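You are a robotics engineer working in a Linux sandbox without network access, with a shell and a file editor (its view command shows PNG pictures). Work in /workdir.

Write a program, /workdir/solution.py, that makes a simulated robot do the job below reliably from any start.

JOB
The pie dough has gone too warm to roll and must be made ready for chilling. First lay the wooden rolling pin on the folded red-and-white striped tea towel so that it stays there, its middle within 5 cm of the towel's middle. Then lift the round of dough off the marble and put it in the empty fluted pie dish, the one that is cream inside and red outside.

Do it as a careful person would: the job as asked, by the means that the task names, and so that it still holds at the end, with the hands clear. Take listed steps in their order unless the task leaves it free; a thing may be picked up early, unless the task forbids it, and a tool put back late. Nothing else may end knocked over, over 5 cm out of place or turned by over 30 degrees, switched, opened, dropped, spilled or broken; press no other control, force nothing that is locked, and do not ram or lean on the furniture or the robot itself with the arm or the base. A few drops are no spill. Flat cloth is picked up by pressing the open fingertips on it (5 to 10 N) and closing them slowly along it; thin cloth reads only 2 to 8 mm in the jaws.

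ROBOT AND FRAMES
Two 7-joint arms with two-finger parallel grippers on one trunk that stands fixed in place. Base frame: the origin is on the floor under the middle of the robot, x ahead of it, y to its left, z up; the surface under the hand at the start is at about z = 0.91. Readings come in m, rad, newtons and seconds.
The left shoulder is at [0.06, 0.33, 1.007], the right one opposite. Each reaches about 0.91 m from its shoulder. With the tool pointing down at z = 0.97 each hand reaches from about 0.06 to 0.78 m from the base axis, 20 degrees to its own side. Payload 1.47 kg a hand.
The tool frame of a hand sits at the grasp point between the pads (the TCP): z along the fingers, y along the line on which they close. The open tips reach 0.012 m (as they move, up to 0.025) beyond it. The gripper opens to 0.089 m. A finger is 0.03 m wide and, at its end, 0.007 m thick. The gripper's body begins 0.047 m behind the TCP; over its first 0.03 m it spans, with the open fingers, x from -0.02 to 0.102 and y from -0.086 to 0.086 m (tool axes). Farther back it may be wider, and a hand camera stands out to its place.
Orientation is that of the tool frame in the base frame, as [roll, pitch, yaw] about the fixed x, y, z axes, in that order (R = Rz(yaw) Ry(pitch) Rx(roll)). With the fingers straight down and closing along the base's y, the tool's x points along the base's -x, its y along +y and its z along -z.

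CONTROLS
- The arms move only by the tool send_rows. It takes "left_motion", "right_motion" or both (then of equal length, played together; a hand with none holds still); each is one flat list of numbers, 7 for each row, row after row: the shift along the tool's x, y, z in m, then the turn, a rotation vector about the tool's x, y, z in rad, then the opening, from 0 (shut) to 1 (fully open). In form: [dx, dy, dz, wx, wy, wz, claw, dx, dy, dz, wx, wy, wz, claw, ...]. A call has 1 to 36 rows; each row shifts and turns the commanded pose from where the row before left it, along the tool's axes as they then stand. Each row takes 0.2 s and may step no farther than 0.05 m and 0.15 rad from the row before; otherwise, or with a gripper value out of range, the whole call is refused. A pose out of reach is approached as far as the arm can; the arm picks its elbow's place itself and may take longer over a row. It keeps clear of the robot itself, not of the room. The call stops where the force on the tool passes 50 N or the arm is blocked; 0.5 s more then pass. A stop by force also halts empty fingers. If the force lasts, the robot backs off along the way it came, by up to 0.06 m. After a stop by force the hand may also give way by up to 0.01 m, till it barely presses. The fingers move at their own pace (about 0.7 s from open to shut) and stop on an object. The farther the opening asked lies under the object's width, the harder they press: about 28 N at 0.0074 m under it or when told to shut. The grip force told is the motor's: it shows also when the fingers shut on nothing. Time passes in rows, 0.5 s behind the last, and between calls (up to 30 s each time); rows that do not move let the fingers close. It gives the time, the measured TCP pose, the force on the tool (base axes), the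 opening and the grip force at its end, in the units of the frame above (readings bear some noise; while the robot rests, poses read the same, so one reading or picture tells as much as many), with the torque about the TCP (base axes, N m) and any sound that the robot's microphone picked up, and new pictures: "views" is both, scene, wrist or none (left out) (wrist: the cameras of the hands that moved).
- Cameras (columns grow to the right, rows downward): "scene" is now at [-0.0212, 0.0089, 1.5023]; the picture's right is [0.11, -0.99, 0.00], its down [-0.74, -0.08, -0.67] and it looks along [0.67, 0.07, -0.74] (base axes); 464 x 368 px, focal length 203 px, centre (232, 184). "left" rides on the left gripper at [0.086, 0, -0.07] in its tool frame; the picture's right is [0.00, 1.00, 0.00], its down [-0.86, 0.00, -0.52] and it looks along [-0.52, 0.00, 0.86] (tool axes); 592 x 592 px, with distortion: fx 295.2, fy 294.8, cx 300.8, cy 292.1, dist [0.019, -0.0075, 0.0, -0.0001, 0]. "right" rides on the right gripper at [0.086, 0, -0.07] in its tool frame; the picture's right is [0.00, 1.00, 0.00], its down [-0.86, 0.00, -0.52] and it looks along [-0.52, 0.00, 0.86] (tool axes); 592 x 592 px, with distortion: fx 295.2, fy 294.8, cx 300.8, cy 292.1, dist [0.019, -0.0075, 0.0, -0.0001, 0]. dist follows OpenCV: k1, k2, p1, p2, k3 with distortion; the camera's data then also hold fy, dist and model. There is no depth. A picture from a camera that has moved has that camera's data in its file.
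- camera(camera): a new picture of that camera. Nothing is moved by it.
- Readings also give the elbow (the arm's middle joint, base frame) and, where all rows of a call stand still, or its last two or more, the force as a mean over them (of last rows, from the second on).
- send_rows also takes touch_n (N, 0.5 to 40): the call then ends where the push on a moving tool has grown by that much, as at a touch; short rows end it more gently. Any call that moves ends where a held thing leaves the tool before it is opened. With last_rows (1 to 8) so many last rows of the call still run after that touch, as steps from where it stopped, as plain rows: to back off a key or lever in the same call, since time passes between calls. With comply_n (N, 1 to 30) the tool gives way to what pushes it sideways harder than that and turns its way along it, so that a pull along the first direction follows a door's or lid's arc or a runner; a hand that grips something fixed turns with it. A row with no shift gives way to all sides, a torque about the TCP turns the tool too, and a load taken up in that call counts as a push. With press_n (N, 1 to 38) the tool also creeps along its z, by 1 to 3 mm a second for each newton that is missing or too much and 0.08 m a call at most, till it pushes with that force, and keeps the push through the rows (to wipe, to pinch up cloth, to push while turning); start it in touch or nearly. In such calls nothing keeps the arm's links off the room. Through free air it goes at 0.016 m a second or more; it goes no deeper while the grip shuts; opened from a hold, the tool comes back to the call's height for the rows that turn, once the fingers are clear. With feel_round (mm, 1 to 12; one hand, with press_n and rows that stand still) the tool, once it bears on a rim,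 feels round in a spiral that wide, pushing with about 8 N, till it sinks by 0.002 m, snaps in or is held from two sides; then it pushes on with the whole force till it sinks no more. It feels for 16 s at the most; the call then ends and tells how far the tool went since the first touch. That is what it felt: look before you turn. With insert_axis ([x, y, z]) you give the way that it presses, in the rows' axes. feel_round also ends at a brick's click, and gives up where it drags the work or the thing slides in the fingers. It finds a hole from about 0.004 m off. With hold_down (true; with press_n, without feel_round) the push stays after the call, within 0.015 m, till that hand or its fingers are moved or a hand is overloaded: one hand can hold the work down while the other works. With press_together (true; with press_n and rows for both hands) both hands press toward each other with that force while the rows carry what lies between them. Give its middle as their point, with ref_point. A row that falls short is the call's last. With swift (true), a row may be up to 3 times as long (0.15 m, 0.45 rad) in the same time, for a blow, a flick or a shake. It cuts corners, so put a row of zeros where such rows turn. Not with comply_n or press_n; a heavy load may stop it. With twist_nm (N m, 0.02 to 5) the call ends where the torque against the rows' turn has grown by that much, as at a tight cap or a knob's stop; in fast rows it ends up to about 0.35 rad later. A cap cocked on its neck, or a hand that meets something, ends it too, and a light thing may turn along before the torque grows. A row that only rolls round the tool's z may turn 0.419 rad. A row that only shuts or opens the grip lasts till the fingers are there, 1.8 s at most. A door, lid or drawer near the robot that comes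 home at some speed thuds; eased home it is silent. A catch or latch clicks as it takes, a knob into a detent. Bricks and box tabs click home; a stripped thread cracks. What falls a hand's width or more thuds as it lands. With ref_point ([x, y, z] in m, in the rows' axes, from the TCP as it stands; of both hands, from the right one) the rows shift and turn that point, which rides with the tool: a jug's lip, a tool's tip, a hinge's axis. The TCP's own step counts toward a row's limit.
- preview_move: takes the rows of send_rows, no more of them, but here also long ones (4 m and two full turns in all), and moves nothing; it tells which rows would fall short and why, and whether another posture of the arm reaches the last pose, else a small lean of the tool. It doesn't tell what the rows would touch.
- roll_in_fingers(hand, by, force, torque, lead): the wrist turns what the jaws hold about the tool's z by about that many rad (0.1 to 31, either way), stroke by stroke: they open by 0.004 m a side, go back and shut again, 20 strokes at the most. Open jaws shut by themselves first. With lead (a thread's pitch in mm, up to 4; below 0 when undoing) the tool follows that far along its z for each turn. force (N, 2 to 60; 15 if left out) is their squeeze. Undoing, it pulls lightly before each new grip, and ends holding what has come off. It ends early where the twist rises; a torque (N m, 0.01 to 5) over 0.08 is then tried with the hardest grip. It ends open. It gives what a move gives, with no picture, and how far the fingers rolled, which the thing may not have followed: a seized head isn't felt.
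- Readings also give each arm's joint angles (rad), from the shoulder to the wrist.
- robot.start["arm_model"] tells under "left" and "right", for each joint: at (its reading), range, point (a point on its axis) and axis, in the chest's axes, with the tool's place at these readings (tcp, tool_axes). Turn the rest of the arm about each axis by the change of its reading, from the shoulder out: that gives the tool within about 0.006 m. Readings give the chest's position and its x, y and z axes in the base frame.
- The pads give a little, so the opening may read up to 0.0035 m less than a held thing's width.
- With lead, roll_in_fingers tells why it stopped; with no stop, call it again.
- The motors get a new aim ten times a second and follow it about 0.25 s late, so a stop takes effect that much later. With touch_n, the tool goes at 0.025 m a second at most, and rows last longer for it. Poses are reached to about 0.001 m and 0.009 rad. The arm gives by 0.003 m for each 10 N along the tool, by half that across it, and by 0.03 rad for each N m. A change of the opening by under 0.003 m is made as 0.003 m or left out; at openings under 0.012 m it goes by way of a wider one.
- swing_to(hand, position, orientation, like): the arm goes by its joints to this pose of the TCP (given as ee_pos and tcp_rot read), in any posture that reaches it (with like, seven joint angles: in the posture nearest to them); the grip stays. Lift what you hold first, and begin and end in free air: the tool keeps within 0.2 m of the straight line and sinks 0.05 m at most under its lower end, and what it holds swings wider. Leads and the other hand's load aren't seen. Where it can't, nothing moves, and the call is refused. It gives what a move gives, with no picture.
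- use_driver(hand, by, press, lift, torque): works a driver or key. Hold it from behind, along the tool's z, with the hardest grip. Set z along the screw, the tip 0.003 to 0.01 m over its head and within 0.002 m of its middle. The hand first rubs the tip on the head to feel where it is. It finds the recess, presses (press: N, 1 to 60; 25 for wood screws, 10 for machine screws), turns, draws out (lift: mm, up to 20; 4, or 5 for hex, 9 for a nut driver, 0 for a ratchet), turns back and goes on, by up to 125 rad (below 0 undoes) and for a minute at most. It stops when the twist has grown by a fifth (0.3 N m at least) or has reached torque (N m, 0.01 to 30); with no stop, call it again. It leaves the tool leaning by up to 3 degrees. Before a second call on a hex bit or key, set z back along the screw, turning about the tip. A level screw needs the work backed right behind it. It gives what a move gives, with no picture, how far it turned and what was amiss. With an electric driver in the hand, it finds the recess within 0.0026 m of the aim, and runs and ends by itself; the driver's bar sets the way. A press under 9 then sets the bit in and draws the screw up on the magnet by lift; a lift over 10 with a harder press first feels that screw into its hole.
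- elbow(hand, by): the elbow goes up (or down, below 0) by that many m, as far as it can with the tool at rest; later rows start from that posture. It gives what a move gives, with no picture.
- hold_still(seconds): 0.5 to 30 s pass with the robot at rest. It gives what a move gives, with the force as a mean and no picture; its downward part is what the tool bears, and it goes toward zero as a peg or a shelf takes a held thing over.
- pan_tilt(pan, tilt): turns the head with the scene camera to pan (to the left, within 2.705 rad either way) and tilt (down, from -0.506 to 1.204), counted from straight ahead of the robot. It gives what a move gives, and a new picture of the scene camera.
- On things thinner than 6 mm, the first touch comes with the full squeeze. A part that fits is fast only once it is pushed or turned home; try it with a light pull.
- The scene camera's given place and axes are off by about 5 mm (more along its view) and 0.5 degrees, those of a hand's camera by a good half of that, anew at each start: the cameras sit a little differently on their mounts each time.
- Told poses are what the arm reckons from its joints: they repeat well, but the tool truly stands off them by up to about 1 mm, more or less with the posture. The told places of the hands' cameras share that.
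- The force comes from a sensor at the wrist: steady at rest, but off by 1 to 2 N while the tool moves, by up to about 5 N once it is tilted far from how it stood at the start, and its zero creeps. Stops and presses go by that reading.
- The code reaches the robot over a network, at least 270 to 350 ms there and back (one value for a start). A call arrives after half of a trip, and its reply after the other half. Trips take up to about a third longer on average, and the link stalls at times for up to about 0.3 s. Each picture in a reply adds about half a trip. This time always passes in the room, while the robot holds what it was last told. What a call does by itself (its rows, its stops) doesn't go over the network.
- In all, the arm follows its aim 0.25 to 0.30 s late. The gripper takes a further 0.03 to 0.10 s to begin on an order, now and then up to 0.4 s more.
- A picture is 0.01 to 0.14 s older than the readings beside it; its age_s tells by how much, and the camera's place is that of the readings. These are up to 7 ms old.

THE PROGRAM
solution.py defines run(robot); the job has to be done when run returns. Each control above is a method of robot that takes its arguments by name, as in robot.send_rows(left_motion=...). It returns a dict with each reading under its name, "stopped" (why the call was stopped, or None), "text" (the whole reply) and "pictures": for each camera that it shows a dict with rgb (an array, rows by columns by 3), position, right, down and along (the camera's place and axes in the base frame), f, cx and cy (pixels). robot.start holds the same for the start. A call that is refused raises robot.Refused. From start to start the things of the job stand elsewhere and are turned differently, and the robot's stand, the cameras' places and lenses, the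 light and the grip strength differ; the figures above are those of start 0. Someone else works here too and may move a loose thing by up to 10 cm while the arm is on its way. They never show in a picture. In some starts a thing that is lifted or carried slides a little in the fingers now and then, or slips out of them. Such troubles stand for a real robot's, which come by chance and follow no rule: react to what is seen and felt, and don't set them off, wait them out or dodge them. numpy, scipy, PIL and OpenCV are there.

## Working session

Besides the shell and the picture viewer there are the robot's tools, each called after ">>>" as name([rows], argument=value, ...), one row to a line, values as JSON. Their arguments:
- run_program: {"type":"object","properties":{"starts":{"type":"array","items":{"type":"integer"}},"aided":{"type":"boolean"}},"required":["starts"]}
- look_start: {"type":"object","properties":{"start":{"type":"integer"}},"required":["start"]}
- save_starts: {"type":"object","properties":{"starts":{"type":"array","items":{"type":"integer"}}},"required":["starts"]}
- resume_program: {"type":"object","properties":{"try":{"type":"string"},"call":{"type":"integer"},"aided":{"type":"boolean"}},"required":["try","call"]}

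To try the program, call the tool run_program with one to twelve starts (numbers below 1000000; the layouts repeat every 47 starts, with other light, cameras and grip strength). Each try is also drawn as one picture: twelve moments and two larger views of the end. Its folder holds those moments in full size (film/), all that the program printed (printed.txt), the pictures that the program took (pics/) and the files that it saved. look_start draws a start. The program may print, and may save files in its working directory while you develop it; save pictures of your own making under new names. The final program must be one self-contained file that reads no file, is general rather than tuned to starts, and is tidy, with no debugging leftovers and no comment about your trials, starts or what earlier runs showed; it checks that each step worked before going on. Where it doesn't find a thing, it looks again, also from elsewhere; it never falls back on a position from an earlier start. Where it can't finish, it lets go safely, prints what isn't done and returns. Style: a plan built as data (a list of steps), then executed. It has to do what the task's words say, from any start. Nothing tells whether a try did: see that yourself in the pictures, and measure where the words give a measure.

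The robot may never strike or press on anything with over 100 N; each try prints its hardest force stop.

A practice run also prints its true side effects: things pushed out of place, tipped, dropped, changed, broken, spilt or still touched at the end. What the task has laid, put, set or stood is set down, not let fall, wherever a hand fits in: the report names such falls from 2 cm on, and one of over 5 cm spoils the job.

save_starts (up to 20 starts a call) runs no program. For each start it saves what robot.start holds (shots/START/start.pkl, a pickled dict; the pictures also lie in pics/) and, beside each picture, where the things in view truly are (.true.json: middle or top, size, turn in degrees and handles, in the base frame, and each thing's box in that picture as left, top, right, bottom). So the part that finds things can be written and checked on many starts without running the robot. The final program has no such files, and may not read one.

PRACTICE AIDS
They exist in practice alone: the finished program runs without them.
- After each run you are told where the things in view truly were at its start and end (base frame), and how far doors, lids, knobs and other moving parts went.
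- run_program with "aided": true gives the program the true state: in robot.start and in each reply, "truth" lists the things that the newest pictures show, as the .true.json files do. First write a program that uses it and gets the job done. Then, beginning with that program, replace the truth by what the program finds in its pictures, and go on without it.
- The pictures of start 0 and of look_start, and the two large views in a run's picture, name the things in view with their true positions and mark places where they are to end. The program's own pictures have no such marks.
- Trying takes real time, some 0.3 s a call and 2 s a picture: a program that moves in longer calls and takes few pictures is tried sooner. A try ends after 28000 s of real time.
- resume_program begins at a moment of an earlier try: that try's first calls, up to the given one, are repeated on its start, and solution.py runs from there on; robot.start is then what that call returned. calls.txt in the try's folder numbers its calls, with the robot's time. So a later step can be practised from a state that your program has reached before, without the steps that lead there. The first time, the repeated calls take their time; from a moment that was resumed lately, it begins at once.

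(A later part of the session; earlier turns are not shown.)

View /workdir/dev/m1.png

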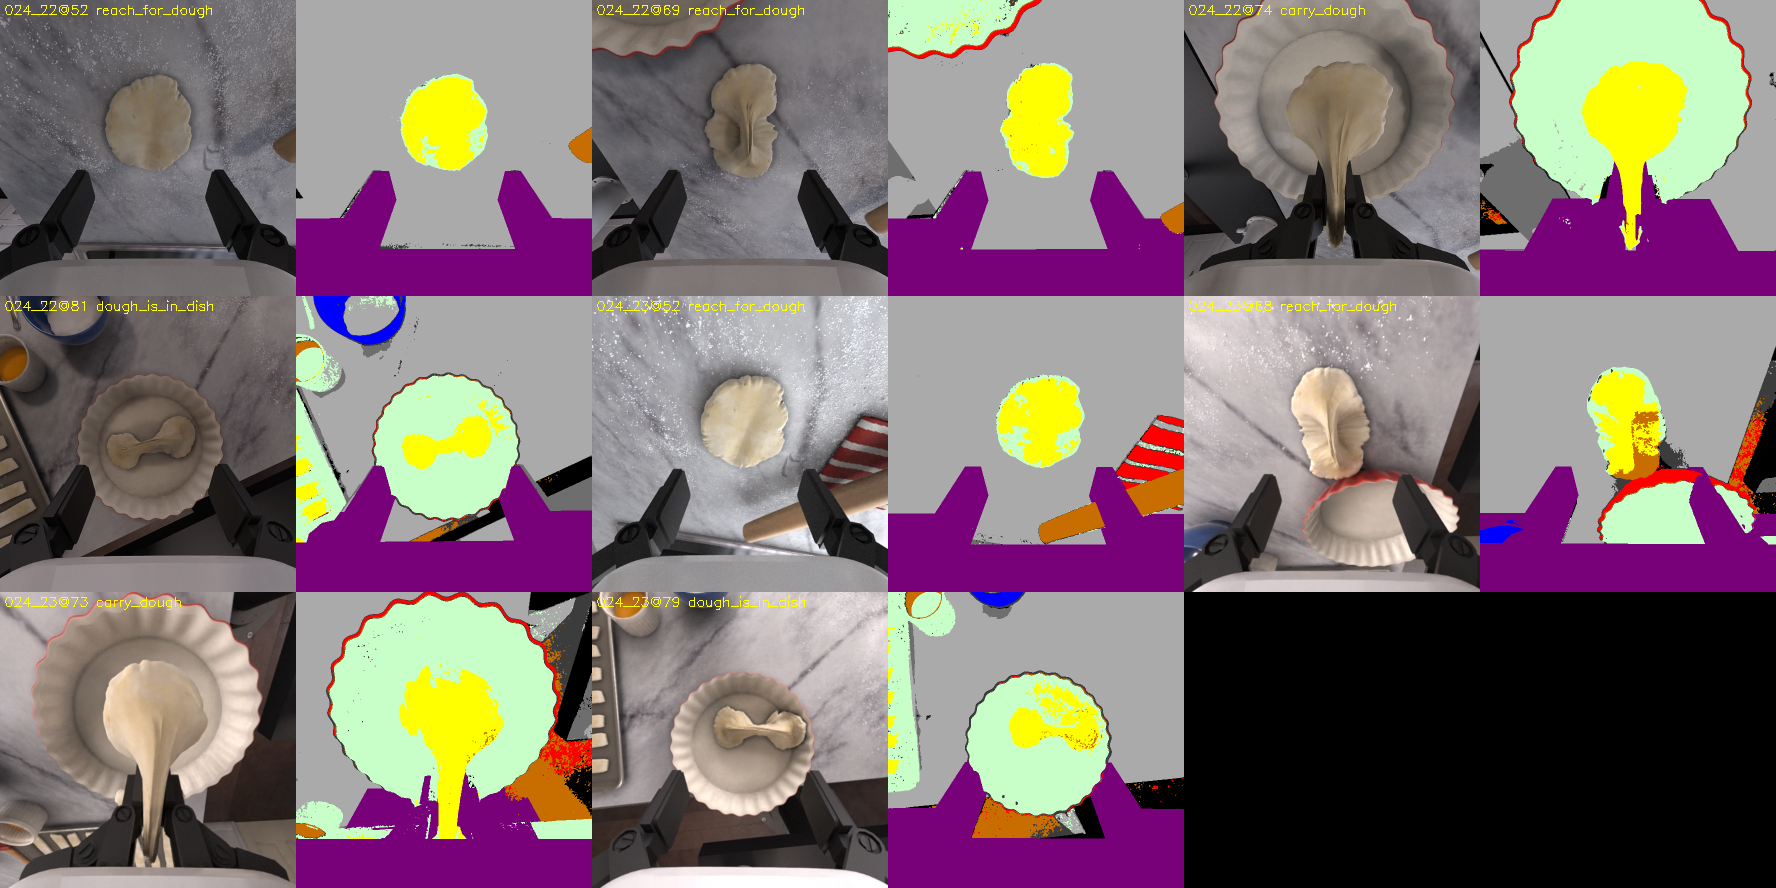

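```bash
cd /workdir && ls && cat src/a_head.py src/b_vision.py
```

```text
dev
pics
runs
shots
solution.py
src
start0
"""Lay the rolling pin on the tea towel, then put the round of dough in the pie dish.

The job is the list PLAN at the end of this file. Each goal in it has its steps and a
check; a step that goes wrong raises Setback, and the goal is begun again from a new look.
Lengths are in metres and angles in radians, in the robot's base frame.
"""
from collections import namedtuple
from contextlib import suppress
from itertools import product

import cv2
import numpy as np
from scipy.spatial.transform import Rotation

deg = np.radians
UP = np.array([0.0, 0.0, 1.0])
HANDS = ("left", "right")

# Sizes of the things.
COUNTER = 0.91
PIN_HALF, PIN_RADIUS, PIN_END_RADIUS = 0.25, 0.0205, 0.0155
TOWEL_SIDE, TOWEL_TOP = 0.16, COUNTER + 0.017
DOUGH_RADIUS, DOUGH_TOP = 0.06, COUNTER + 0.018
DISH_RADIUS, DISH_FLOOR, DISH_RIM = 0.123, COUNTER + 0.008, COUNTER + 0.045

# Sizes of the robot.
JAWS = 0.0888
WRIST_BEHIND, WRIST_ASIDE, WRIST_REACH = 0.247, 0.076, 0.638
CAMERA_IN_TOOL = np.array([0.086, 0.0, -0.07])
CAMERA_PITCH = deg(31)

# How the job is done.
ATTEMPTS = 6
PARKED = np.array([0.3, 0.55, 1.25])
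CLEAR_HEIGHT = COUNTER + 0.17
PIN_PITCH = deg(49)  # leaning so far, the gripper's body just rests on the pin and stops it from tipping
PIN_CARRY, PIN_CARRY_HIGH, PIN_CARRY_RISE = COUNTER + 0.068, COUNTER + 0.11, deg(2)
PINCH_HEIGHT, PINCH_GAP = COUNTER + 0.022, 0.0075
DOUGH_CARRY, RELEASE_HEIGHT = COUNTER + 0.135, DISH_FLOOR + 0.041

# The map of the counter: rows run along x, columns along y.
CELL = 0.004
MAP_X, MAP_Y = np.meshgrid(np.arange(0.15, 1.25, CELL), np.arange(-0.8, 0.8, CELL), indexing="ij")
MAP_CORNER = np.array([MAP_X[0, 0], MAP_Y[0, 0]])


class Setback(Exception):
    """A step did not work out."""


class Refusal(Setback):
    """The robot would not begin a move."""


# ---------------------------------------------------------------- geometry

def wrap(angle):
    return (angle + np.pi) % (2 * np.pi) - np.pi


def heading(azimuth, rise=0.0):
    return np.array([np.cos(azimuth) * np.cos(rise), np.sin(azimuth) * np.cos(rise), np.sin(rise)])


def bearing(vector):
    return np.arctan2(vector[1], vector[0])


def at_height(point, z):
    return np.array([point[0], point[1], z])


def apart(a, b):
    """Distance between two places, seen from above."""
    return float(np.hypot(a[0] - b[0], a[1] - b[1]))


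def off_segment(points, start, end):
    """Distance of points (..., 3) from a straight stretch, seen from above."""
    offsets, stretch = (points - start)[..., :2], (end - start)[:2]
    share = np.clip(offsets @ stretch / max(stretch @ stretch, 1e-9), 0, 1)
    return np.linalg.norm(offsets - share[..., None] * stretch, axis=-1)


def tool_axes(azimuth, pitch=0.0):
    """Hand with its camera toward `azimuth` and its fingers leaning that way by `pitch`."""
    x, z = heading(azimuth, pitch), heading(azimuth, pitch - np.pi / 2)
    return np.column_stack([x, np.cross(z, x), z])


def tip_length(opening):
    """How far the fingertips stand beyond the TCP; they swing on links as the jaws move."""
    return np.sqrt(0.055 ** 2 - (opening / 2 - 0.009) ** 2) - 0.030


def tip_depth(opening, pitch):
    """How far the lowest corner of the fingertips lies under the TCP."""
    return tip_length(opening) * np.cos(pitch) + 0.015 * abs(np.sin(pitch))


class Arm:
    """Kinematics of one arm."""

    def __init__(self, start, hand):
        model, chest = start["arm_model"][hand], np.array(start["chest position"])
        self.readings, self.ranges = np.array(model["at"]), np.array(model["range"])
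        self.points, self.tcp = np.array(model["point"]) + chest, np.array(model["tcp"]) + chest
        self.axes = np.array(model["axis"]) / np.linalg.norm(model["axis"], axis=1)[:, None]
        self.tool = np.array(model["tool_axes"]).T
        self.shoulder = self.points[0]

    def forward(self, angles):
        """TCP, tool axes, and each joint's place and axis."""
        turns = Rotation.from_rotvec(self.axes * (np.asarray(angles) - self.readings)[:, None]).as_matrix()
        turned, shifted, points, axes = np.eye(3), np.zeros(3), [], []
        for turn, point, axis in zip(turns, self.points, self.axes):
            points.append(turned @ point + shifted)
            axes.append(turned @ axis)
            shifted = shifted + turned @ (point - turn @ point)
            turned = turned @ turn
        return turned @ self.tcp + shifted, turned @ self.tool, np.array(points), np.array(axes)

    def posture(self, position, axes):
        """Joint angles for a pose, with the elbow up and the last joint near its middle."""
        sense, azimuth = self.axes[0, 2], self.bearing(position)
        angles = np.array([sense * azimuth, 0.4, 0, 1.3, 0, 1.4, sense * wrap(azimuth - bearing(axes[:, 0]))])
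        for _ in range(120):
            tcp, tool, points, joint_axes = self.forward(angles)
            error = np.r_[position - tcp, 0.3 * Rotation.from_matrix(axes @ tool.T).as_rotvec()]
            if np.linalg.norm(error) < 1e-3:
                return angles
            jacobian = np.r_[np.cross(joint_axes, tcp - points).T, 0.3 * joint_axes.T]
            jacobian[:, 2] = 0
            step = jacobian.T @ np.linalg.solve(jacobian @ jacobian.T + 1e-4 * np.eye(6), error)
            angles = np.clip(angles + step * min(1, 0.3 / np.abs(step).max()), *self.ranges.T)
            angles[3] = max(angles[3], 0.42)
        return None

    def reaches(self, position, fingers):
        """Whether TCP places (..., 3) can be had with the fingers pointing along `fingers`."""
        back = position - WRIST_BEHIND * fingers - self.shoulder
        along = np.sum(back * fingers, axis=-1)
        across = np.sqrt(np.maximum(np.sum(back * back, axis=-1) - along ** 2, 0))
        return np.hypot(along, across - WRIST_ASIDE) < WRIST_REACH

    def nearest(self, position, axes):
        """That place, drawn toward the shoulder as far as it must be to come within reach."""
        places = position - np.arange(0, 0.6, 0.004)[:, None] * heading(self.bearing(position))
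        return places[np.argmax(self.reaches(places, axes[:, 2]))]

    def bearing(self, position):
        return bearing(position - self.shoulder)

# ---------------------------------------------------------------- seeing

def disc(radius):
    size = 2 * int(round(radius)) + 1
    return cv2.getStructuringElement(cv2.MORPH_ELLIPSE, (size, size))


def ring(radius, width):
    return disc(radius) > np.pad(disc(radius - width), width)


def morph(mask, operation, radius):
    return cv2.morphologyEx(mask.astype(np.uint8), operation, disc(radius)) > 0


def grown(mask, radius):
    return morph(mask, cv2.MORPH_DILATE, radius)


def closed(mask, radius):
    return morph(mask, cv2.MORPH_CLOSE, radius)


def opened(mask, radius):
    return morph(mask, cv2.MORPH_OPEN, radius)


def main_part(mask, core):
    """The connected part of a mask that has the most cells in `core`."""
    labels = cv2.connectedComponents(mask.astype(np.uint8))[1]
    return labels == np.argmax(np.bincount(labels[mask & core]))


def within(point, radius):
    return np.hypot(MAP_X - point[0], MAP_Y - point[1]) < radius


def spread(cells):
    """Middle and direction of the long axis of some cells of the map."""
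    points = np.c_[MAP_X[cells], MAP_Y[cells]]
    axes = np.linalg.eigh(np.cov(points.T))[1][:, ::-1]
    low, high = np.percentile(points @ axes, [0.5, 99.5], axis=0)
    return axes @ (low + high) / 2, bearing(axes[:, 0])


class View:
    """A picture, with its pixels sorted by their colour against that of the marble."""

    def __init__(self, picture, tint=None, gripper=()):
        self.position = np.array(picture["position"], float)
        self.axes = np.array([picture["right"], picture["down"], picture["along"]], float)
        self.focal = np.array([picture["f"], picture.get("fy", picture["f"])])
        self.centre = np.array([picture["cx"], picture["cy"]])
        self.radial = np.array(picture.get("dist", np.zeros(5)))[:2]
        self.lookups = {}

        rgb = cv2.GaussianBlur(np.asarray(picture["rgb"], np.float32), (0, 0), 0.8) + 6
        redness, yellowness = np.log(rgb[..., 0] / rgb[..., 1]), np.log(rgb[..., 1] / rgb[..., 2])
        light = rgb.max(axis=2)
        parts = np.zeros(light.shape, np.uint8)
        for number, corners in reversed(list(enumerate(gripper, 1))):
            cv2.fillConvexPoly(parts, cv2.convexHull(self.pixels(corners).astype(np.int32)), number)
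        self.hidden, body = parts > 0, parts == 1

        sample = self.on_map(~self.hidden & (light < 245), COUNTER)[::3, ::3]
        colours = np.column_stack([self.on_map(layer, COUNTER)[::3, ::3][sample]
                                   for layer in (redness, yellowness, light)])
        self.tint, level = self.marble_colour(colours, tint)
        red = redness - self.tint[0]
        yellow = self.yellow = yellowness - self.tint[1]

        self.dim, self.dark = light < 0.5 * level, (light < 0.42 * level) & ~self.hidden
        lit = (light > np.where(self.hidden, 0.4, 0.22) * level) & ~body
        self.red = lit & (red > 0.2) & (yellow < 0.45 * red)
        self.wood = lit & ~self.red & (red > 0.095) & (yellow > 0.08) & (red > 0.58 * yellow)
        self.cream = lit & (yellow > 0.05) & (red < 0.58 * yellow + 0.015) & (red > -0.02) & ~self.wood
        self.doughy = self.cream & (yellow > 0.145) & (yellow < 0.4)
        self.glare = self.cream & (light > 240)  # so bright, wood and dough look alike
        self.marble = lit & (np.abs(red) < 0.06) & (np.abs(yellow) < 0.05) & ~self.hidden
        self.blue = lit & (yellow < -0.15)
        self.strange = ~(self.marble | self.wood | self.hidden)

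    @staticmethod
    def marble_colour(colours, tint):
        """The commonest tint (the one next to `tint`, if that is known) and its brightness."""
        if len(colours) < 50:
            return (np.zeros(2) if tint is None else tint), 140.0
        colours = colours[colours[:, 2] > 0.45 * np.percentile(colours[:, 2], 90)]
        if tint is None:
            tint = np.percentile(colours[:, :2], 35, axis=0)
        for _ in range(5):
            near = np.hypot(*(colours[:, :2] - tint).T) < 0.04
            if near.mean() < 0.1:
                return tint, float(np.median(colours[:, 2]))
            tint = colours[near, :2].mean(axis=0)
        return tint, float(np.median(colours[near, 2]))

    def bulge(self, plane):
        square = np.minimum(np.sum(plane * plane, axis=-1, keepdims=True), 4)
        return 1 + self.radial[0] * square + self.radial[1] * square ** 2

    def pixels(self, points):
        local = (points - self.position) @ self.axes.T
        plane = local[..., :2] / np.maximum(local[..., 2:], 1e-4)
        return np.clip(plane * self.bulge(plane) * self.focal + self.centre, -1e4, 1e4)

    def rays(self, pixels):
        plane = seen = (pixels - self.centre) / self.focal
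        for _ in range(3):
            plane = seen / self.bulge(plane)
        rays = np.c_[plane, np.ones(len(plane))] @ self.axes
        return rays / np.linalg.norm(rays, axis=1)[:, None]

    def on_map(self, layer, height):
        """A layer of the picture, laid on the map as if all of it were at that height."""
        if height not in self.lookups:
            cells = np.stack([MAP_X, MAP_Y, np.full_like(MAP_X, height)], axis=-1)
            self.lookups[height] = self.pixels(cells).astype(np.float32)
        laid = cv2.remap(layer.astype(np.float32), self.lookups[height], None, cv2.INTER_LINEAR)
        return laid > 0.5 if layer.dtype == bool else laid


def gripper_parts(position, axes, opening):
    """Boxes, by their corners, round what a hand's camera sees of its gripper: the body, then the fingers."""
    half, tip = opening / 2, tip_length(opening)
    boxes = [((-0.03, 0.022), (-0.1, 0.1), (-0.06, -0.042))]
    for side in (-1, 1):
        boxes.append(((-0.016, 0.015), (side * (half - 0.002), side * (half + 0.009)), (tip - 0.045, tip + 0.001)))
        boxes.append(((-0.016, 0.016), (side * (half - 0.002), side * (half + 0.04)), (-0.06, tip - 0.036)))
    return [position + np.array(list(product(*box))) @ axes.T for box in boxes]


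def turned_grid(azimuth, radius):
    """For a square of cells, how far each is from the middle along `azimuth` and across it."""
    count = int(radius / CELL) + 2
    x, y = np.mgrid[-count:count + 1, -count:count + 1] * CELL
    return abs(x * np.cos(azimuth) + y * np.sin(azimuth)), abs(y * np.cos(azimuth) - x * np.sin(azimuth))


def share(layer, shape):
    """For each cell of the map, the mean of a layer under a shape centred there."""
    kernel = shape.astype(np.float32)
    return cv2.filter2D(layer.astype(np.float32), -1, kernel / kernel.sum(), borderType=cv2.BORDER_CONSTANT)


def best_place(scores, near):
    """The highest score and its place, around `near` or else anywhere that a hand might get to."""
    allowed = within((0.06, 0.33), 1.02) | within((0.06, -0.33), 1.02) if near is None else within(near, 0.16)
    scores = np.where(allowed, scores, -1)
    peak = np.unravel_index(np.argmax(scores), scores.shape)
    best = (scores > scores[peak] - 0.01) & within((MAP_X[peak], MAP_Y[peak]), 0.06)
    return float(scores[peak]), np.array([MAP_X[best].mean(), MAP_Y[best].mean()])


def find_towel(view, near=None, least=0.25):
    """Middle of the red-striped square of the towel's size, of which the share `least` must be in sight."""
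    red, wood, marble, strange = (view.on_map(layer, TOWEL_TOP)
                                  for layer in (view.red, view.wood, view.marble, view.strange))
    if near is None:
        gloom = opened(closed(view.on_map(view.dim, TOWEL_TOP), 1), 0.04 / CELL)
        red, wood = red & ~gloom, wood & ~gloom
    cloth = closed(red, 0.012 / CELL) | closed(red, 0.04 / CELL) & grown(wood, 1)
    evidence = cloth.astype(np.float32) - (marble & ~cloth)
    fits = []
    for azimuth in deg(np.arange(0, 90, 6)):
        extent = np.maximum(*turned_grid(azimuth, TOWEL_SIDE))
        square, border = extent < TOWEL_SIDE / 2, abs(extent - TOWEL_SIDE / 2 - 0.025) < 0.012
        fits.append(best_place(share(evidence, square) - share(strange | cloth, border), near))
    score, middle = max(fits, key=lambda fit: fit[0])
    return at_height(middle, TOWEL_TOP) if score > least else None


def find_dish(view, near=None, least=0.45):
    """Middle of the cream-coloured round as wide as the dish's rim."""
    dough = grown(opened(view.on_map(view.doughy, DISH_RIM), 1), 2)
    inside = view.on_map(view.cream, DISH_RIM) & ~dough
    outside = view.on_map(view.marble | view.red | view.blue, DISH_RIM) & ~dough
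    evidence = inside.astype(np.float32) - (outside & ~closed(inside, 0.03 / CELL))
    beyond = share(inside | dough, ring((DISH_RADIUS + 0.028) / CELL, 4))
    score, middle = best_place(share(evidence, disc(DISH_RADIUS / CELL)) - beyond / 2, near)
    return at_height(middle, DISH_FLOOR) if score > least else None


Dough = namedtuple("Dough", "middle azimuth")


def find_dough(view, dish=None, near=None):
    """The patch of dough colour that lies on its own, under the pin or in the dish."""
    height = DOUGH_TOP - 0.006
    doughy, pale, wood, marble = (view.on_map(layer, height)
                                  for layer in (view.doughy, view.cream, view.wood, view.marble))
    in_dish = np.zeros_like(pale) if dish is None else dish_shadow(view, dish, height)
    bare = in_dish & (view.on_map(view.yellow, height) < 0.155)
    pale = opened(closed(pale & ~bare, 1), 2)
    covered = closed(pale, 0.05 / CELL) & grown(wood, 2)
    evidence = np.select([pale & doughy, pale | covered, marble | bare], [1, 0.4, -0.4])
    crowd = share(pale & ~in_dish, ring(0.12 / CELL, 6))
    score, middle = best_place(share(evidence, disc(0.042 / CELL)) - 3 * crowd, near)
    core = pale & within(middle, 0.06)
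    if score < 0.3 or doughy[core].sum() <= 0.3 * core.sum():
        return None
    middle, azimuth = spread(main_part(closed(pale | covered, 3) & within(middle, 0.15), core))
    return Dough(at_height(middle, DOUGH_TOP), azimuth)


def dish_shadow(view, dish, height):
    """The cells at that height that the dish covers in this view."""
    scale = (view.position[2] - height) / (view.position[2] - DISH_RIM)
    return within(view.position + (dish - view.position) * scale, (DISH_RADIUS + 0.012) * scale)


class Pin(namedtuple("Pin", "middle azimuth rise")):
    """The rolling pin; its axis points toward `azimuth` and climbs by `rise`."""

    @property
    def axis(self):
        return heading(self.azimuth, self.rise)

    def toward(self, azimuth):
        """The same pin, counted from the end that makes it point about that way."""
        if np.cos(azimuth - self.azimuth) >= 0:
            return self
        return Pin(self.middle, wrap(self.azimuth + np.pi), -self.rise)

    def slid(self, by):
        return self._replace(middle=self.middle + by * self.axis)

    def spine(self):
        """Points along the axis from end to end."""
        return self.middle + np.linspace(-PIN_HALF, PIN_HALF, 21)[:, None] * self.axis

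    def rested(self, dough, towel):
        """The pin as it must lie on what is under it: level, or tipped with one end on the counter."""
        lying = [(COUNTER + PIN_RADIUS, 0.0)]
        for middle, radius, flat, top in ((dough and dough.middle, DOUGH_RADIUS, 0.03, DOUGH_TOP - 0.005),
                                          (towel, TOWEL_SIDE * 0.55, TOWEL_SIDE * 0.55, TOWEL_TOP)):
            if middle is not None and off_segment(middle, *self.spine()[[0, -1]]) < radius:
                along = (middle - self.middle) @ heading(self.azimuth)
                edge = max(abs(along) - flat, 0)
                slope = (top + pin_radius(edge) - COUNTER - PIN_END_RADIUS) / (edge + PIN_HALF) if edge else 0
                lying.append((top + pin_radius(edge) - slope * edge, np.sign(along) * slope))
        height, rise = max(lying)
        return Pin(at_height(self.middle, height), self.azimuth, rise)

    def passing(self, origin, rays):
        """How far along the axis rays from `origin` pass it, and how far to its left."""
        offset, slant = origin - self.middle, rays @ self.axis
        along = (offset @ self.axis - slant * (rays @ offset)) / (1 - slant ** 2)
        left = np.cross(self.axis, rays)
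        return along, left @ offset / np.linalg.norm(left, axis=1)


def pin_radius(along):
    return PIN_RADIUS - (PIN_RADIUS - PIN_END_RADIUS) * (along / PIN_HALF) ** 2


def find_pin(view, near=None):
    """Rough place of the wooden bar of the pin's length."""
    height = COUNTER + 0.03
    wood, glare, marble, strange = (view.on_map(layer, height)
                                    for layer in (view.wood & ~view.dark, view.glare, view.marble, view.strange))
    evidence = wood + 0.5 * glare - 0.5 * (marble | strange & ~glare)
    fits = []
    for azimuth in deg(np.arange(0, 180, 4)):
        along, across = turned_grid(azimuth, PIN_HALF)
        bar, flanks = (along < PIN_HALF) & (across < 0.014), (along < PIN_HALF) & (abs(across - 0.07) < 0.01)
        fits.append((*best_place(share(evidence, bar) - share(wood | strange, flanks) / 2, near), azimuth))
    score, middle, azimuth = max(fits, key=lambda fit: fit[0])
    return Pin(at_height(middle, height), azimuth, 0.0) if score > 0.3 else None


def fit_pin(view, pin, dough, towel):
    """Fit the pin to the outline of the wood near it; None where the two do not agree."""
    wood = closed(opened(view.wood | view.glare & grown(view.wood, 20), 2), 2)
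    contours = cv2.findContours(wood.astype(np.uint8), cv2.RETR_EXTERNAL, cv2.CHAIN_APPROX_NONE)[0]
    pixels = np.concatenate([np.zeros((0, 2), int)] + [c[:, 0] for c in contours if len(c) > 100])
    cut = grown(view.hidden, 8)
    cut[:3] = cut[-3:] = cut[:, :3] = cut[:, -3:] = True
    rays, free = view.rays(pixels), ~cut[pixels[:, 1], pixels[:, 0]]
    for slack in (0.02, 0.012, 0.006, 0.003):
        pin = pin.rested(dough, towel)
        along, left = pin.passing(view.position, rays)
        error = left - np.sign(left) * pin_radius(along)
        sides = free & (np.abs(along) < 0.9 * PIN_HALF) & (np.abs(error) < slack)
        if min(np.sum(sides & (left > 0)), np.sum(sides & (left < 0))) < 60:
            return None
        turn, shift = np.polyfit(along[sides], error[sides], 1)
        in_line = np.flatnonzero((np.abs(error) < 0.02) & (np.abs(along) < 1.6 * PIN_HALF))
        slides = []
        for sign in (-1, 1):
            end = in_line[np.argmax(sign * along[in_line])]
            if free[end]:
                slides.append(along[end] - sign * (PIN_HALF + 0.01 * abs(rays[end] @ pin.axis)))
        if not slides or np.ptp(slides) > 0.05:
            return None
        pin = Pin(pin.slid(np.mean(slides)).middle + shift * heading(pin.azimuth + np.pi / 2), pin.azimuth + turn, 0)
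    return pin.rested(dough, towel)


def find_clutter(view, pin, towel):
    """Map of how far each cell is from the things that a low-held pin could knock."""
    height = DISH_RIM - 0.01
    wood = grown(view.wood, 2)
    things = opened(view.on_map((view.dark | view.blue | view.cream | view.red) & ~wood, height), 1)
    things = opened(closed(things, 0.012 / CELL), 0.012 / CELL)
    things &= ~within(towel, 0.14) | opened(closed(view.on_map(view.dark, height), 3), 3)
    things &= ~within(pin.middle, 0.15)
    return cv2.distanceTransform((~things).astype(np.uint8), cv2.DIST_L2, 5) * CELL
```

```bash
cd /workdir && cat src/c_rig.py src/d_plan.py
```

```text
# ---------------------------------------------------------------- the robot

class Rig:
    """The robot with its newest readings, moved by poses in the base frame."""

    def __init__(self, robot):
        self.robot, self.readings = robot, dict(robot.start)
        self.arms = {hand: Arm(robot.start, hand) for hand in HANDS}
        self.claws = dict.fromkeys(HANDS, 1.0)
        self.tints = {}

    def call(self, control, **arguments):
        try:
            reply = getattr(self.robot, control)(**arguments)
        except self.robot.Refused as refusal:
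            raise Refusal(f"{control} was refused: {refusal}") from None
        self.readings.update(reply)
        return reply

    def pose(self, hand):
        turn = Rotation.from_euler("xyz", self.readings[hand + "_tcp_rot"])
        return np.array(self.readings[hand + "_ee_pos"]), turn.as_matrix()

    def opening(self, hand):
        return self.readings[hand + "_gripper_width"]

    def squeeze(self, hand):
        return self.readings[hand + "_grasp_force"]

    def look(self, camera):
        picture = self.call("camera", camera=camera)["pictures"][camera]
        gripper = gripper_parts(*self.pose(camera), self.opening(camera)) if camera in HANDS else ()
        view = View(picture, self.tints.get(camera), gripper)
        self.tints.setdefault(camera, view.tint)
        return view

    def swing(self, hand, position, axes):
        """Go through free air by the joints; by way of a pose halfway, if the robot finds no way at once."""
        try:
            self.swing_at_once(hand, position, axes)
        except Refusal:
            start, start_axes = self.pose(hand)
            halfway = at_height((start + position) / 2, max(start[2], position[2]))
            halfway_axes = Rotation.from_matrix([start_axes, axes]).mean().as_matrix()
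            self.swing_at_once(hand, self.arms[hand].nearest(halfway, halfway_axes), halfway_axes)
            self.swing_at_once(hand, position, axes)

    def swing_at_once(self, hand, position, axes):
        posture = self.arms[hand].posture(position, axes)
        if posture is None:
            raise Setback(f"the {hand} arm has no posture for {position.round(2)}")
        reply = self.call("swing_to", hand=hand, position=position.tolist(), like=posture.tolist(),
                          orientation=Rotation.from_matrix(axes).as_euler("xyz").tolist())
        if reply["stopped"]:
            raise Setback(reply["stopped"])

    def send(self, hand, rows, **options):
        """Play rows; tells whether they ended at the touch asked for. Other stops are setbacks."""
        for first in range(0, len(rows), 36):
            batch = np.array(rows[first:first + 36], float)
            stopped = self.call("send_rows", **{hand + "_motion": batch.ravel().tolist()}, **options)["stopped"]
            self.claws[hand] = batch[-1, 6]
            if stopped and "touch_n" in options and "as much as was asked" in stopped:
                return True
            if stopped:
                raise Setback(stopped)
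        return False

    def move(self, hand, way, step=0.04, **options):
        """Go straight from pose to pose along `way`, by `step` a row; tells whether it touched."""
        (position, axes), rows = self.pose(hand), []
        for goal, goal_axes in way:
            turn = Rotation.from_matrix(axes.T @ goal_axes).as_rotvec()
            count = int(max(np.linalg.norm(goal - position) / step, np.linalg.norm(turn) / 0.13)) + 1
            for _ in range(count):
                rows.append([*axes.T @ (goal - position) / count, *turn / count, self.claws[hand]])
                axes = axes @ Rotation.from_rotvec(turn / count).as_matrix()
            position = goal
        touched = self.send(hand, rows, **options)
        if not touched and np.linalg.norm(self.pose(hand)[0] - position) > 0.015:
            raise Setback(f"the {hand} hand fell short of {position.round(2)}")
        return touched

    def grip(self, hand, claws, **options):
        """Take the jaws through these openings, one a row."""
        self.send(hand, [[0] * 6 + [claw] for claw in claws], **options)

    def open(self, hand, claw=1.0, rows=1):
        self.grip(hand, np.linspace(self.opening(hand) / JAWS, claw, rows + 1)[1:].clip(0, 1))

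    def withdraw(self, hand):
        """Take the hand up and a little back, clear of everything on the counter."""
        (position, axes), arm = self.pose(hand), self.arms[hand]
        if position[2] < CLEAR_HEIGHT - 0.01:
            back = position - 0.03 * axes[:, 2] + 0.03 * UP
            high = at_height(back, max(back[2], CLEAR_HEIGHT))
            self.move(hand, [(arm.nearest(place, axes), axes) for place in (back, high)], step=0.03)

    def park(self, hand):
        side = 1 if hand == "left" else -1
        position = PARKED * [1, side, 1]
        axes = tool_axes(side * deg(10))
        if np.linalg.norm(self.pose(hand)[0] - position) > 0.02 or not np.allclose(self.pose(hand)[1], axes, atol=0.2):
            self.withdraw(hand)
            self.swing(hand, position, axes)

    def look_from_head(self, pan=0.0):
        """A view of the counter with both arms out of the way."""
        for hand in HANDS:
            self.park(hand)
        self.call("pan_tilt", pan=pan, tilt=0.75)
        return self.look("scene")

    def look_from_above(self, hand, target, height, azimuth=None):
        """A view of `target` by the hand's camera, from as nearly overhead as the arm reaches."""
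        self.park("left" if hand == "right" else "right")
        arm = self.arms[hand]
        azimuth = arm.bearing(target) if azimuth is None else azimuth
        for back in np.arange(0, 0.6, 0.02):
            camera = target + height * UP - back * heading(arm.bearing(target))
            ahead = (target - camera) @ heading(azimuth)
            axes = tool_axes(azimuth, CAMERA_PITCH + np.arctan2(ahead, height) + deg(2))
            position = camera - axes @ CAMERA_IN_TOOL
            if arm.reaches(position, axes[:, 2]):
                self.withdraw(hand)
                self.swing(hand, position, axes)
                return self.look(hand)
        raise Setback(f"the {hand} camera cannot be brought near {target.round(2)}")

    def nearer_hand(self, place):
        return min(HANDS, key=lambda hand: apart(place, self.arms[hand].shoulder))


# ---------------------------------------------------------------- choosing how to hold and lay things

def pin_grip(pin, lead):
    """The pose that holds the pin with its middle `lead` ahead of the pads, the tips just off what it lies on."""
    axes = tool_axes(pin.azimuth, PIN_PITCH + pin.rise)
    above = tip_depth(2 * PIN_RADIUS, PIN_PITCH) - PIN_RADIUS + 0.002
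    return pin.slid(-lead).middle - axes[:, 2] * above / np.cos(PIN_PITCH), axes


def can_hold_pin(arm, pin, lead, spare=0.0):
    """Whether the arm reaches the pin as it lies and lifted, even if it lay farther by `spare`."""
    position, axes = pin_grip(pin, lead)
    position = position + spare * heading(arm.bearing(position))
    return (abs(wrap(pin.azimuth - arm.bearing(position))) < deg(115)
            and arm.reaches(np.array([position, position + 0.04 * UP]), axes[:, 2]).all())


def crowding(job, pin):
    """How much too near a pin comes to the other things."""
    cells = np.clip(np.round((pin.spine()[:, :2] - MAP_CORNER) / CELL).astype(int), 0, np.array(MAP_X.shape) - 1)
    return max(0.0, 0.06 - job.clutter[cells[:, 0], cells[:, 1]].min())


def pin_places(job, arm, start_azimuth):
    """Ways for the pin to lie on the towel, as (cost, pin), the best first; it must leave the dough free."""
    places, outward = [], arm.bearing(job.towel)
    for azimuth, short in product(start_azimuth + deg(np.arange(-135, 136, 5)), (0, 0.01, 0.02, 0.027, 0.034)):
        if abs(wrap(azimuth - outward)) < deg(90):
            pin = Pin(at_height(job.towel - short * heading(outward), TOWEL_TOP + PIN_RADIUS), azimuth, 0.0)
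            cost = 5 * (short / 0.02) ** 2 + 3 * abs(azimuth - start_azimuth) + 400 * crowding(job, pin)
            if job.dough is not None:
                cost += 400 * max(0, 0.13 - off_segment(pin.spine(), job.dough.middle, job.dough.middle).min())
            if job.dough is not None and job.dish is not None:
                cost += 200 * max(0, 0.1 - off_segment(pin.spine(), job.dough.middle, job.dish).min())
            places.append((cost, pin))
    return sorted(places, key=lambda place: place[0])


def pin_grips(job, hands):
    """Ways to hold the pin that also reach the towel, as (cost, hand, pin pointing away from the wrist, lead)."""
    for hand, turn in product(hands, (0, np.pi)):
        arm, pin = job.rig.arms[hand], job.pin.toward(job.pin.azimuth + turn)
        leads = [lead for lead in (0.03, 0.05, 0.07, 0.09, 0.11) if can_hold_pin(arm, pin, lead, 0.005)]
        places = pin_places(job, arm, pin.azimuth) if leads else []
        for lead in leads:
            cost = next((cost for cost, place in places if can_hold_pin(arm, place, lead, 0.015)), None)
            if cost is not None:
                yield cost + 150 * lead + 5 * abs(wrap(pin.azimuth - arm.bearing(pin.middle))), hand, pin, lead


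def pin_way(job, place):
    """Poses that carry the pin to just over `place`: low, unless there are things in the way."""
    def pins(haste, height):
        return [Pin(at_height(job.pin.middle + part * (place.middle - job.pin.middle), height),
                    job.pin.azimuth + min(1, haste * part) * wrap(place.azimuth - job.pin.azimuth), PIN_CARRY_RISE)
                for part in np.linspace(0, 1, 7)]

    haste = min((1.0, 1.5, 2.0), key=lambda haste: sum(crowding(job, pin) for pin in pins(haste, PIN_CARRY)))
    way = pins(haste, PIN_CARRY)
    if max(crowding(job, pin) for pin in way[2:]) > 0.05:
        way = pins(haste, PIN_CARRY_HIGH) + way[-1:]
    return [(job.arm.nearest(position, axes), axes) for position, axes in (pin_grip(pin, job.lead) for pin in way)]


def least_pitch(arm, place, azimuth):
    """The most upright hand that reaches a place and just above it; None if none does."""
    for pitch in deg(np.arange(0, 47, 2)):
        if arm.reaches(np.array([place, place + 0.04 * UP]), heading(azimuth, pitch - np.pi / 2)).all():
            return pitch
    return None


def dough_grips(job, hand):
    """Ways for a hand to pinch the dough, as (cost, azimuth, pitch); best upright, across its narrow side."""
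    arm, middle = job.rig.arms[hand], at_height(job.dough.middle, PINCH_HEIGHT)
    for azimuth in arm.bearing(middle) + deg(np.arange(-100, 101, 5)):
        pitch = least_pitch(arm, middle, azimuth)
        if pitch is not None:
            cost = 2 * pitch + 0.3 * np.sin(azimuth - job.dough.azimuth) ** 2
            fingers = middle + np.outer([-0.07, 0.07], heading(azimuth + np.pi / 2))
            cost += 20 * max(0, 0.045 - off_segment(job.pin.spine(), *fingers).min())
            cost += 20 * sum(max(0, 0.03 - abs(apart(finger, job.dish) - DISH_RADIUS)) for finger in fingers)
            yield cost, azimuth, pitch


def dough_places(job, hand, start_azimuth):
    """Ways for a hand to hold the dough down in the dish, as (cost, position, azimuth, pitch)."""
    arm = job.rig.arms[hand]
    for short in (0.0, 0.01, 0.02, 0.03):
        position = at_height(job.dish - short * heading(arm.bearing(job.dish)), RELEASE_HEIGHT)
        for azimuth in arm.bearing(job.dish) + deg(np.arange(-100, 101, 10)):
            pitch = least_pitch(arm, position, azimuth)
            if pitch is not None:
                cost = 0.7 * pitch + 0.1 * abs(wrap(azimuth - start_azimuth)) + 130 * short ** 2
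                yield cost, position, azimuth, pitch


def cheapest(choices, what):
    choice = min(choices, key=lambda entry: entry[0], default=None)
    if choice is None:
        raise Setback(f"{what} is out of reach")
    return choice


def choose_dough_hand(job):
    choices = []
    for hand in HANDS:
        grip = min(dough_grips(job, hand), default=None)
        if grip is not None:
            choices += [(grip[0] + place[0], hand) for place in dough_places(job, hand, grip[1])]
    return cheapest(choices, "the dough or the dish")[1]
```

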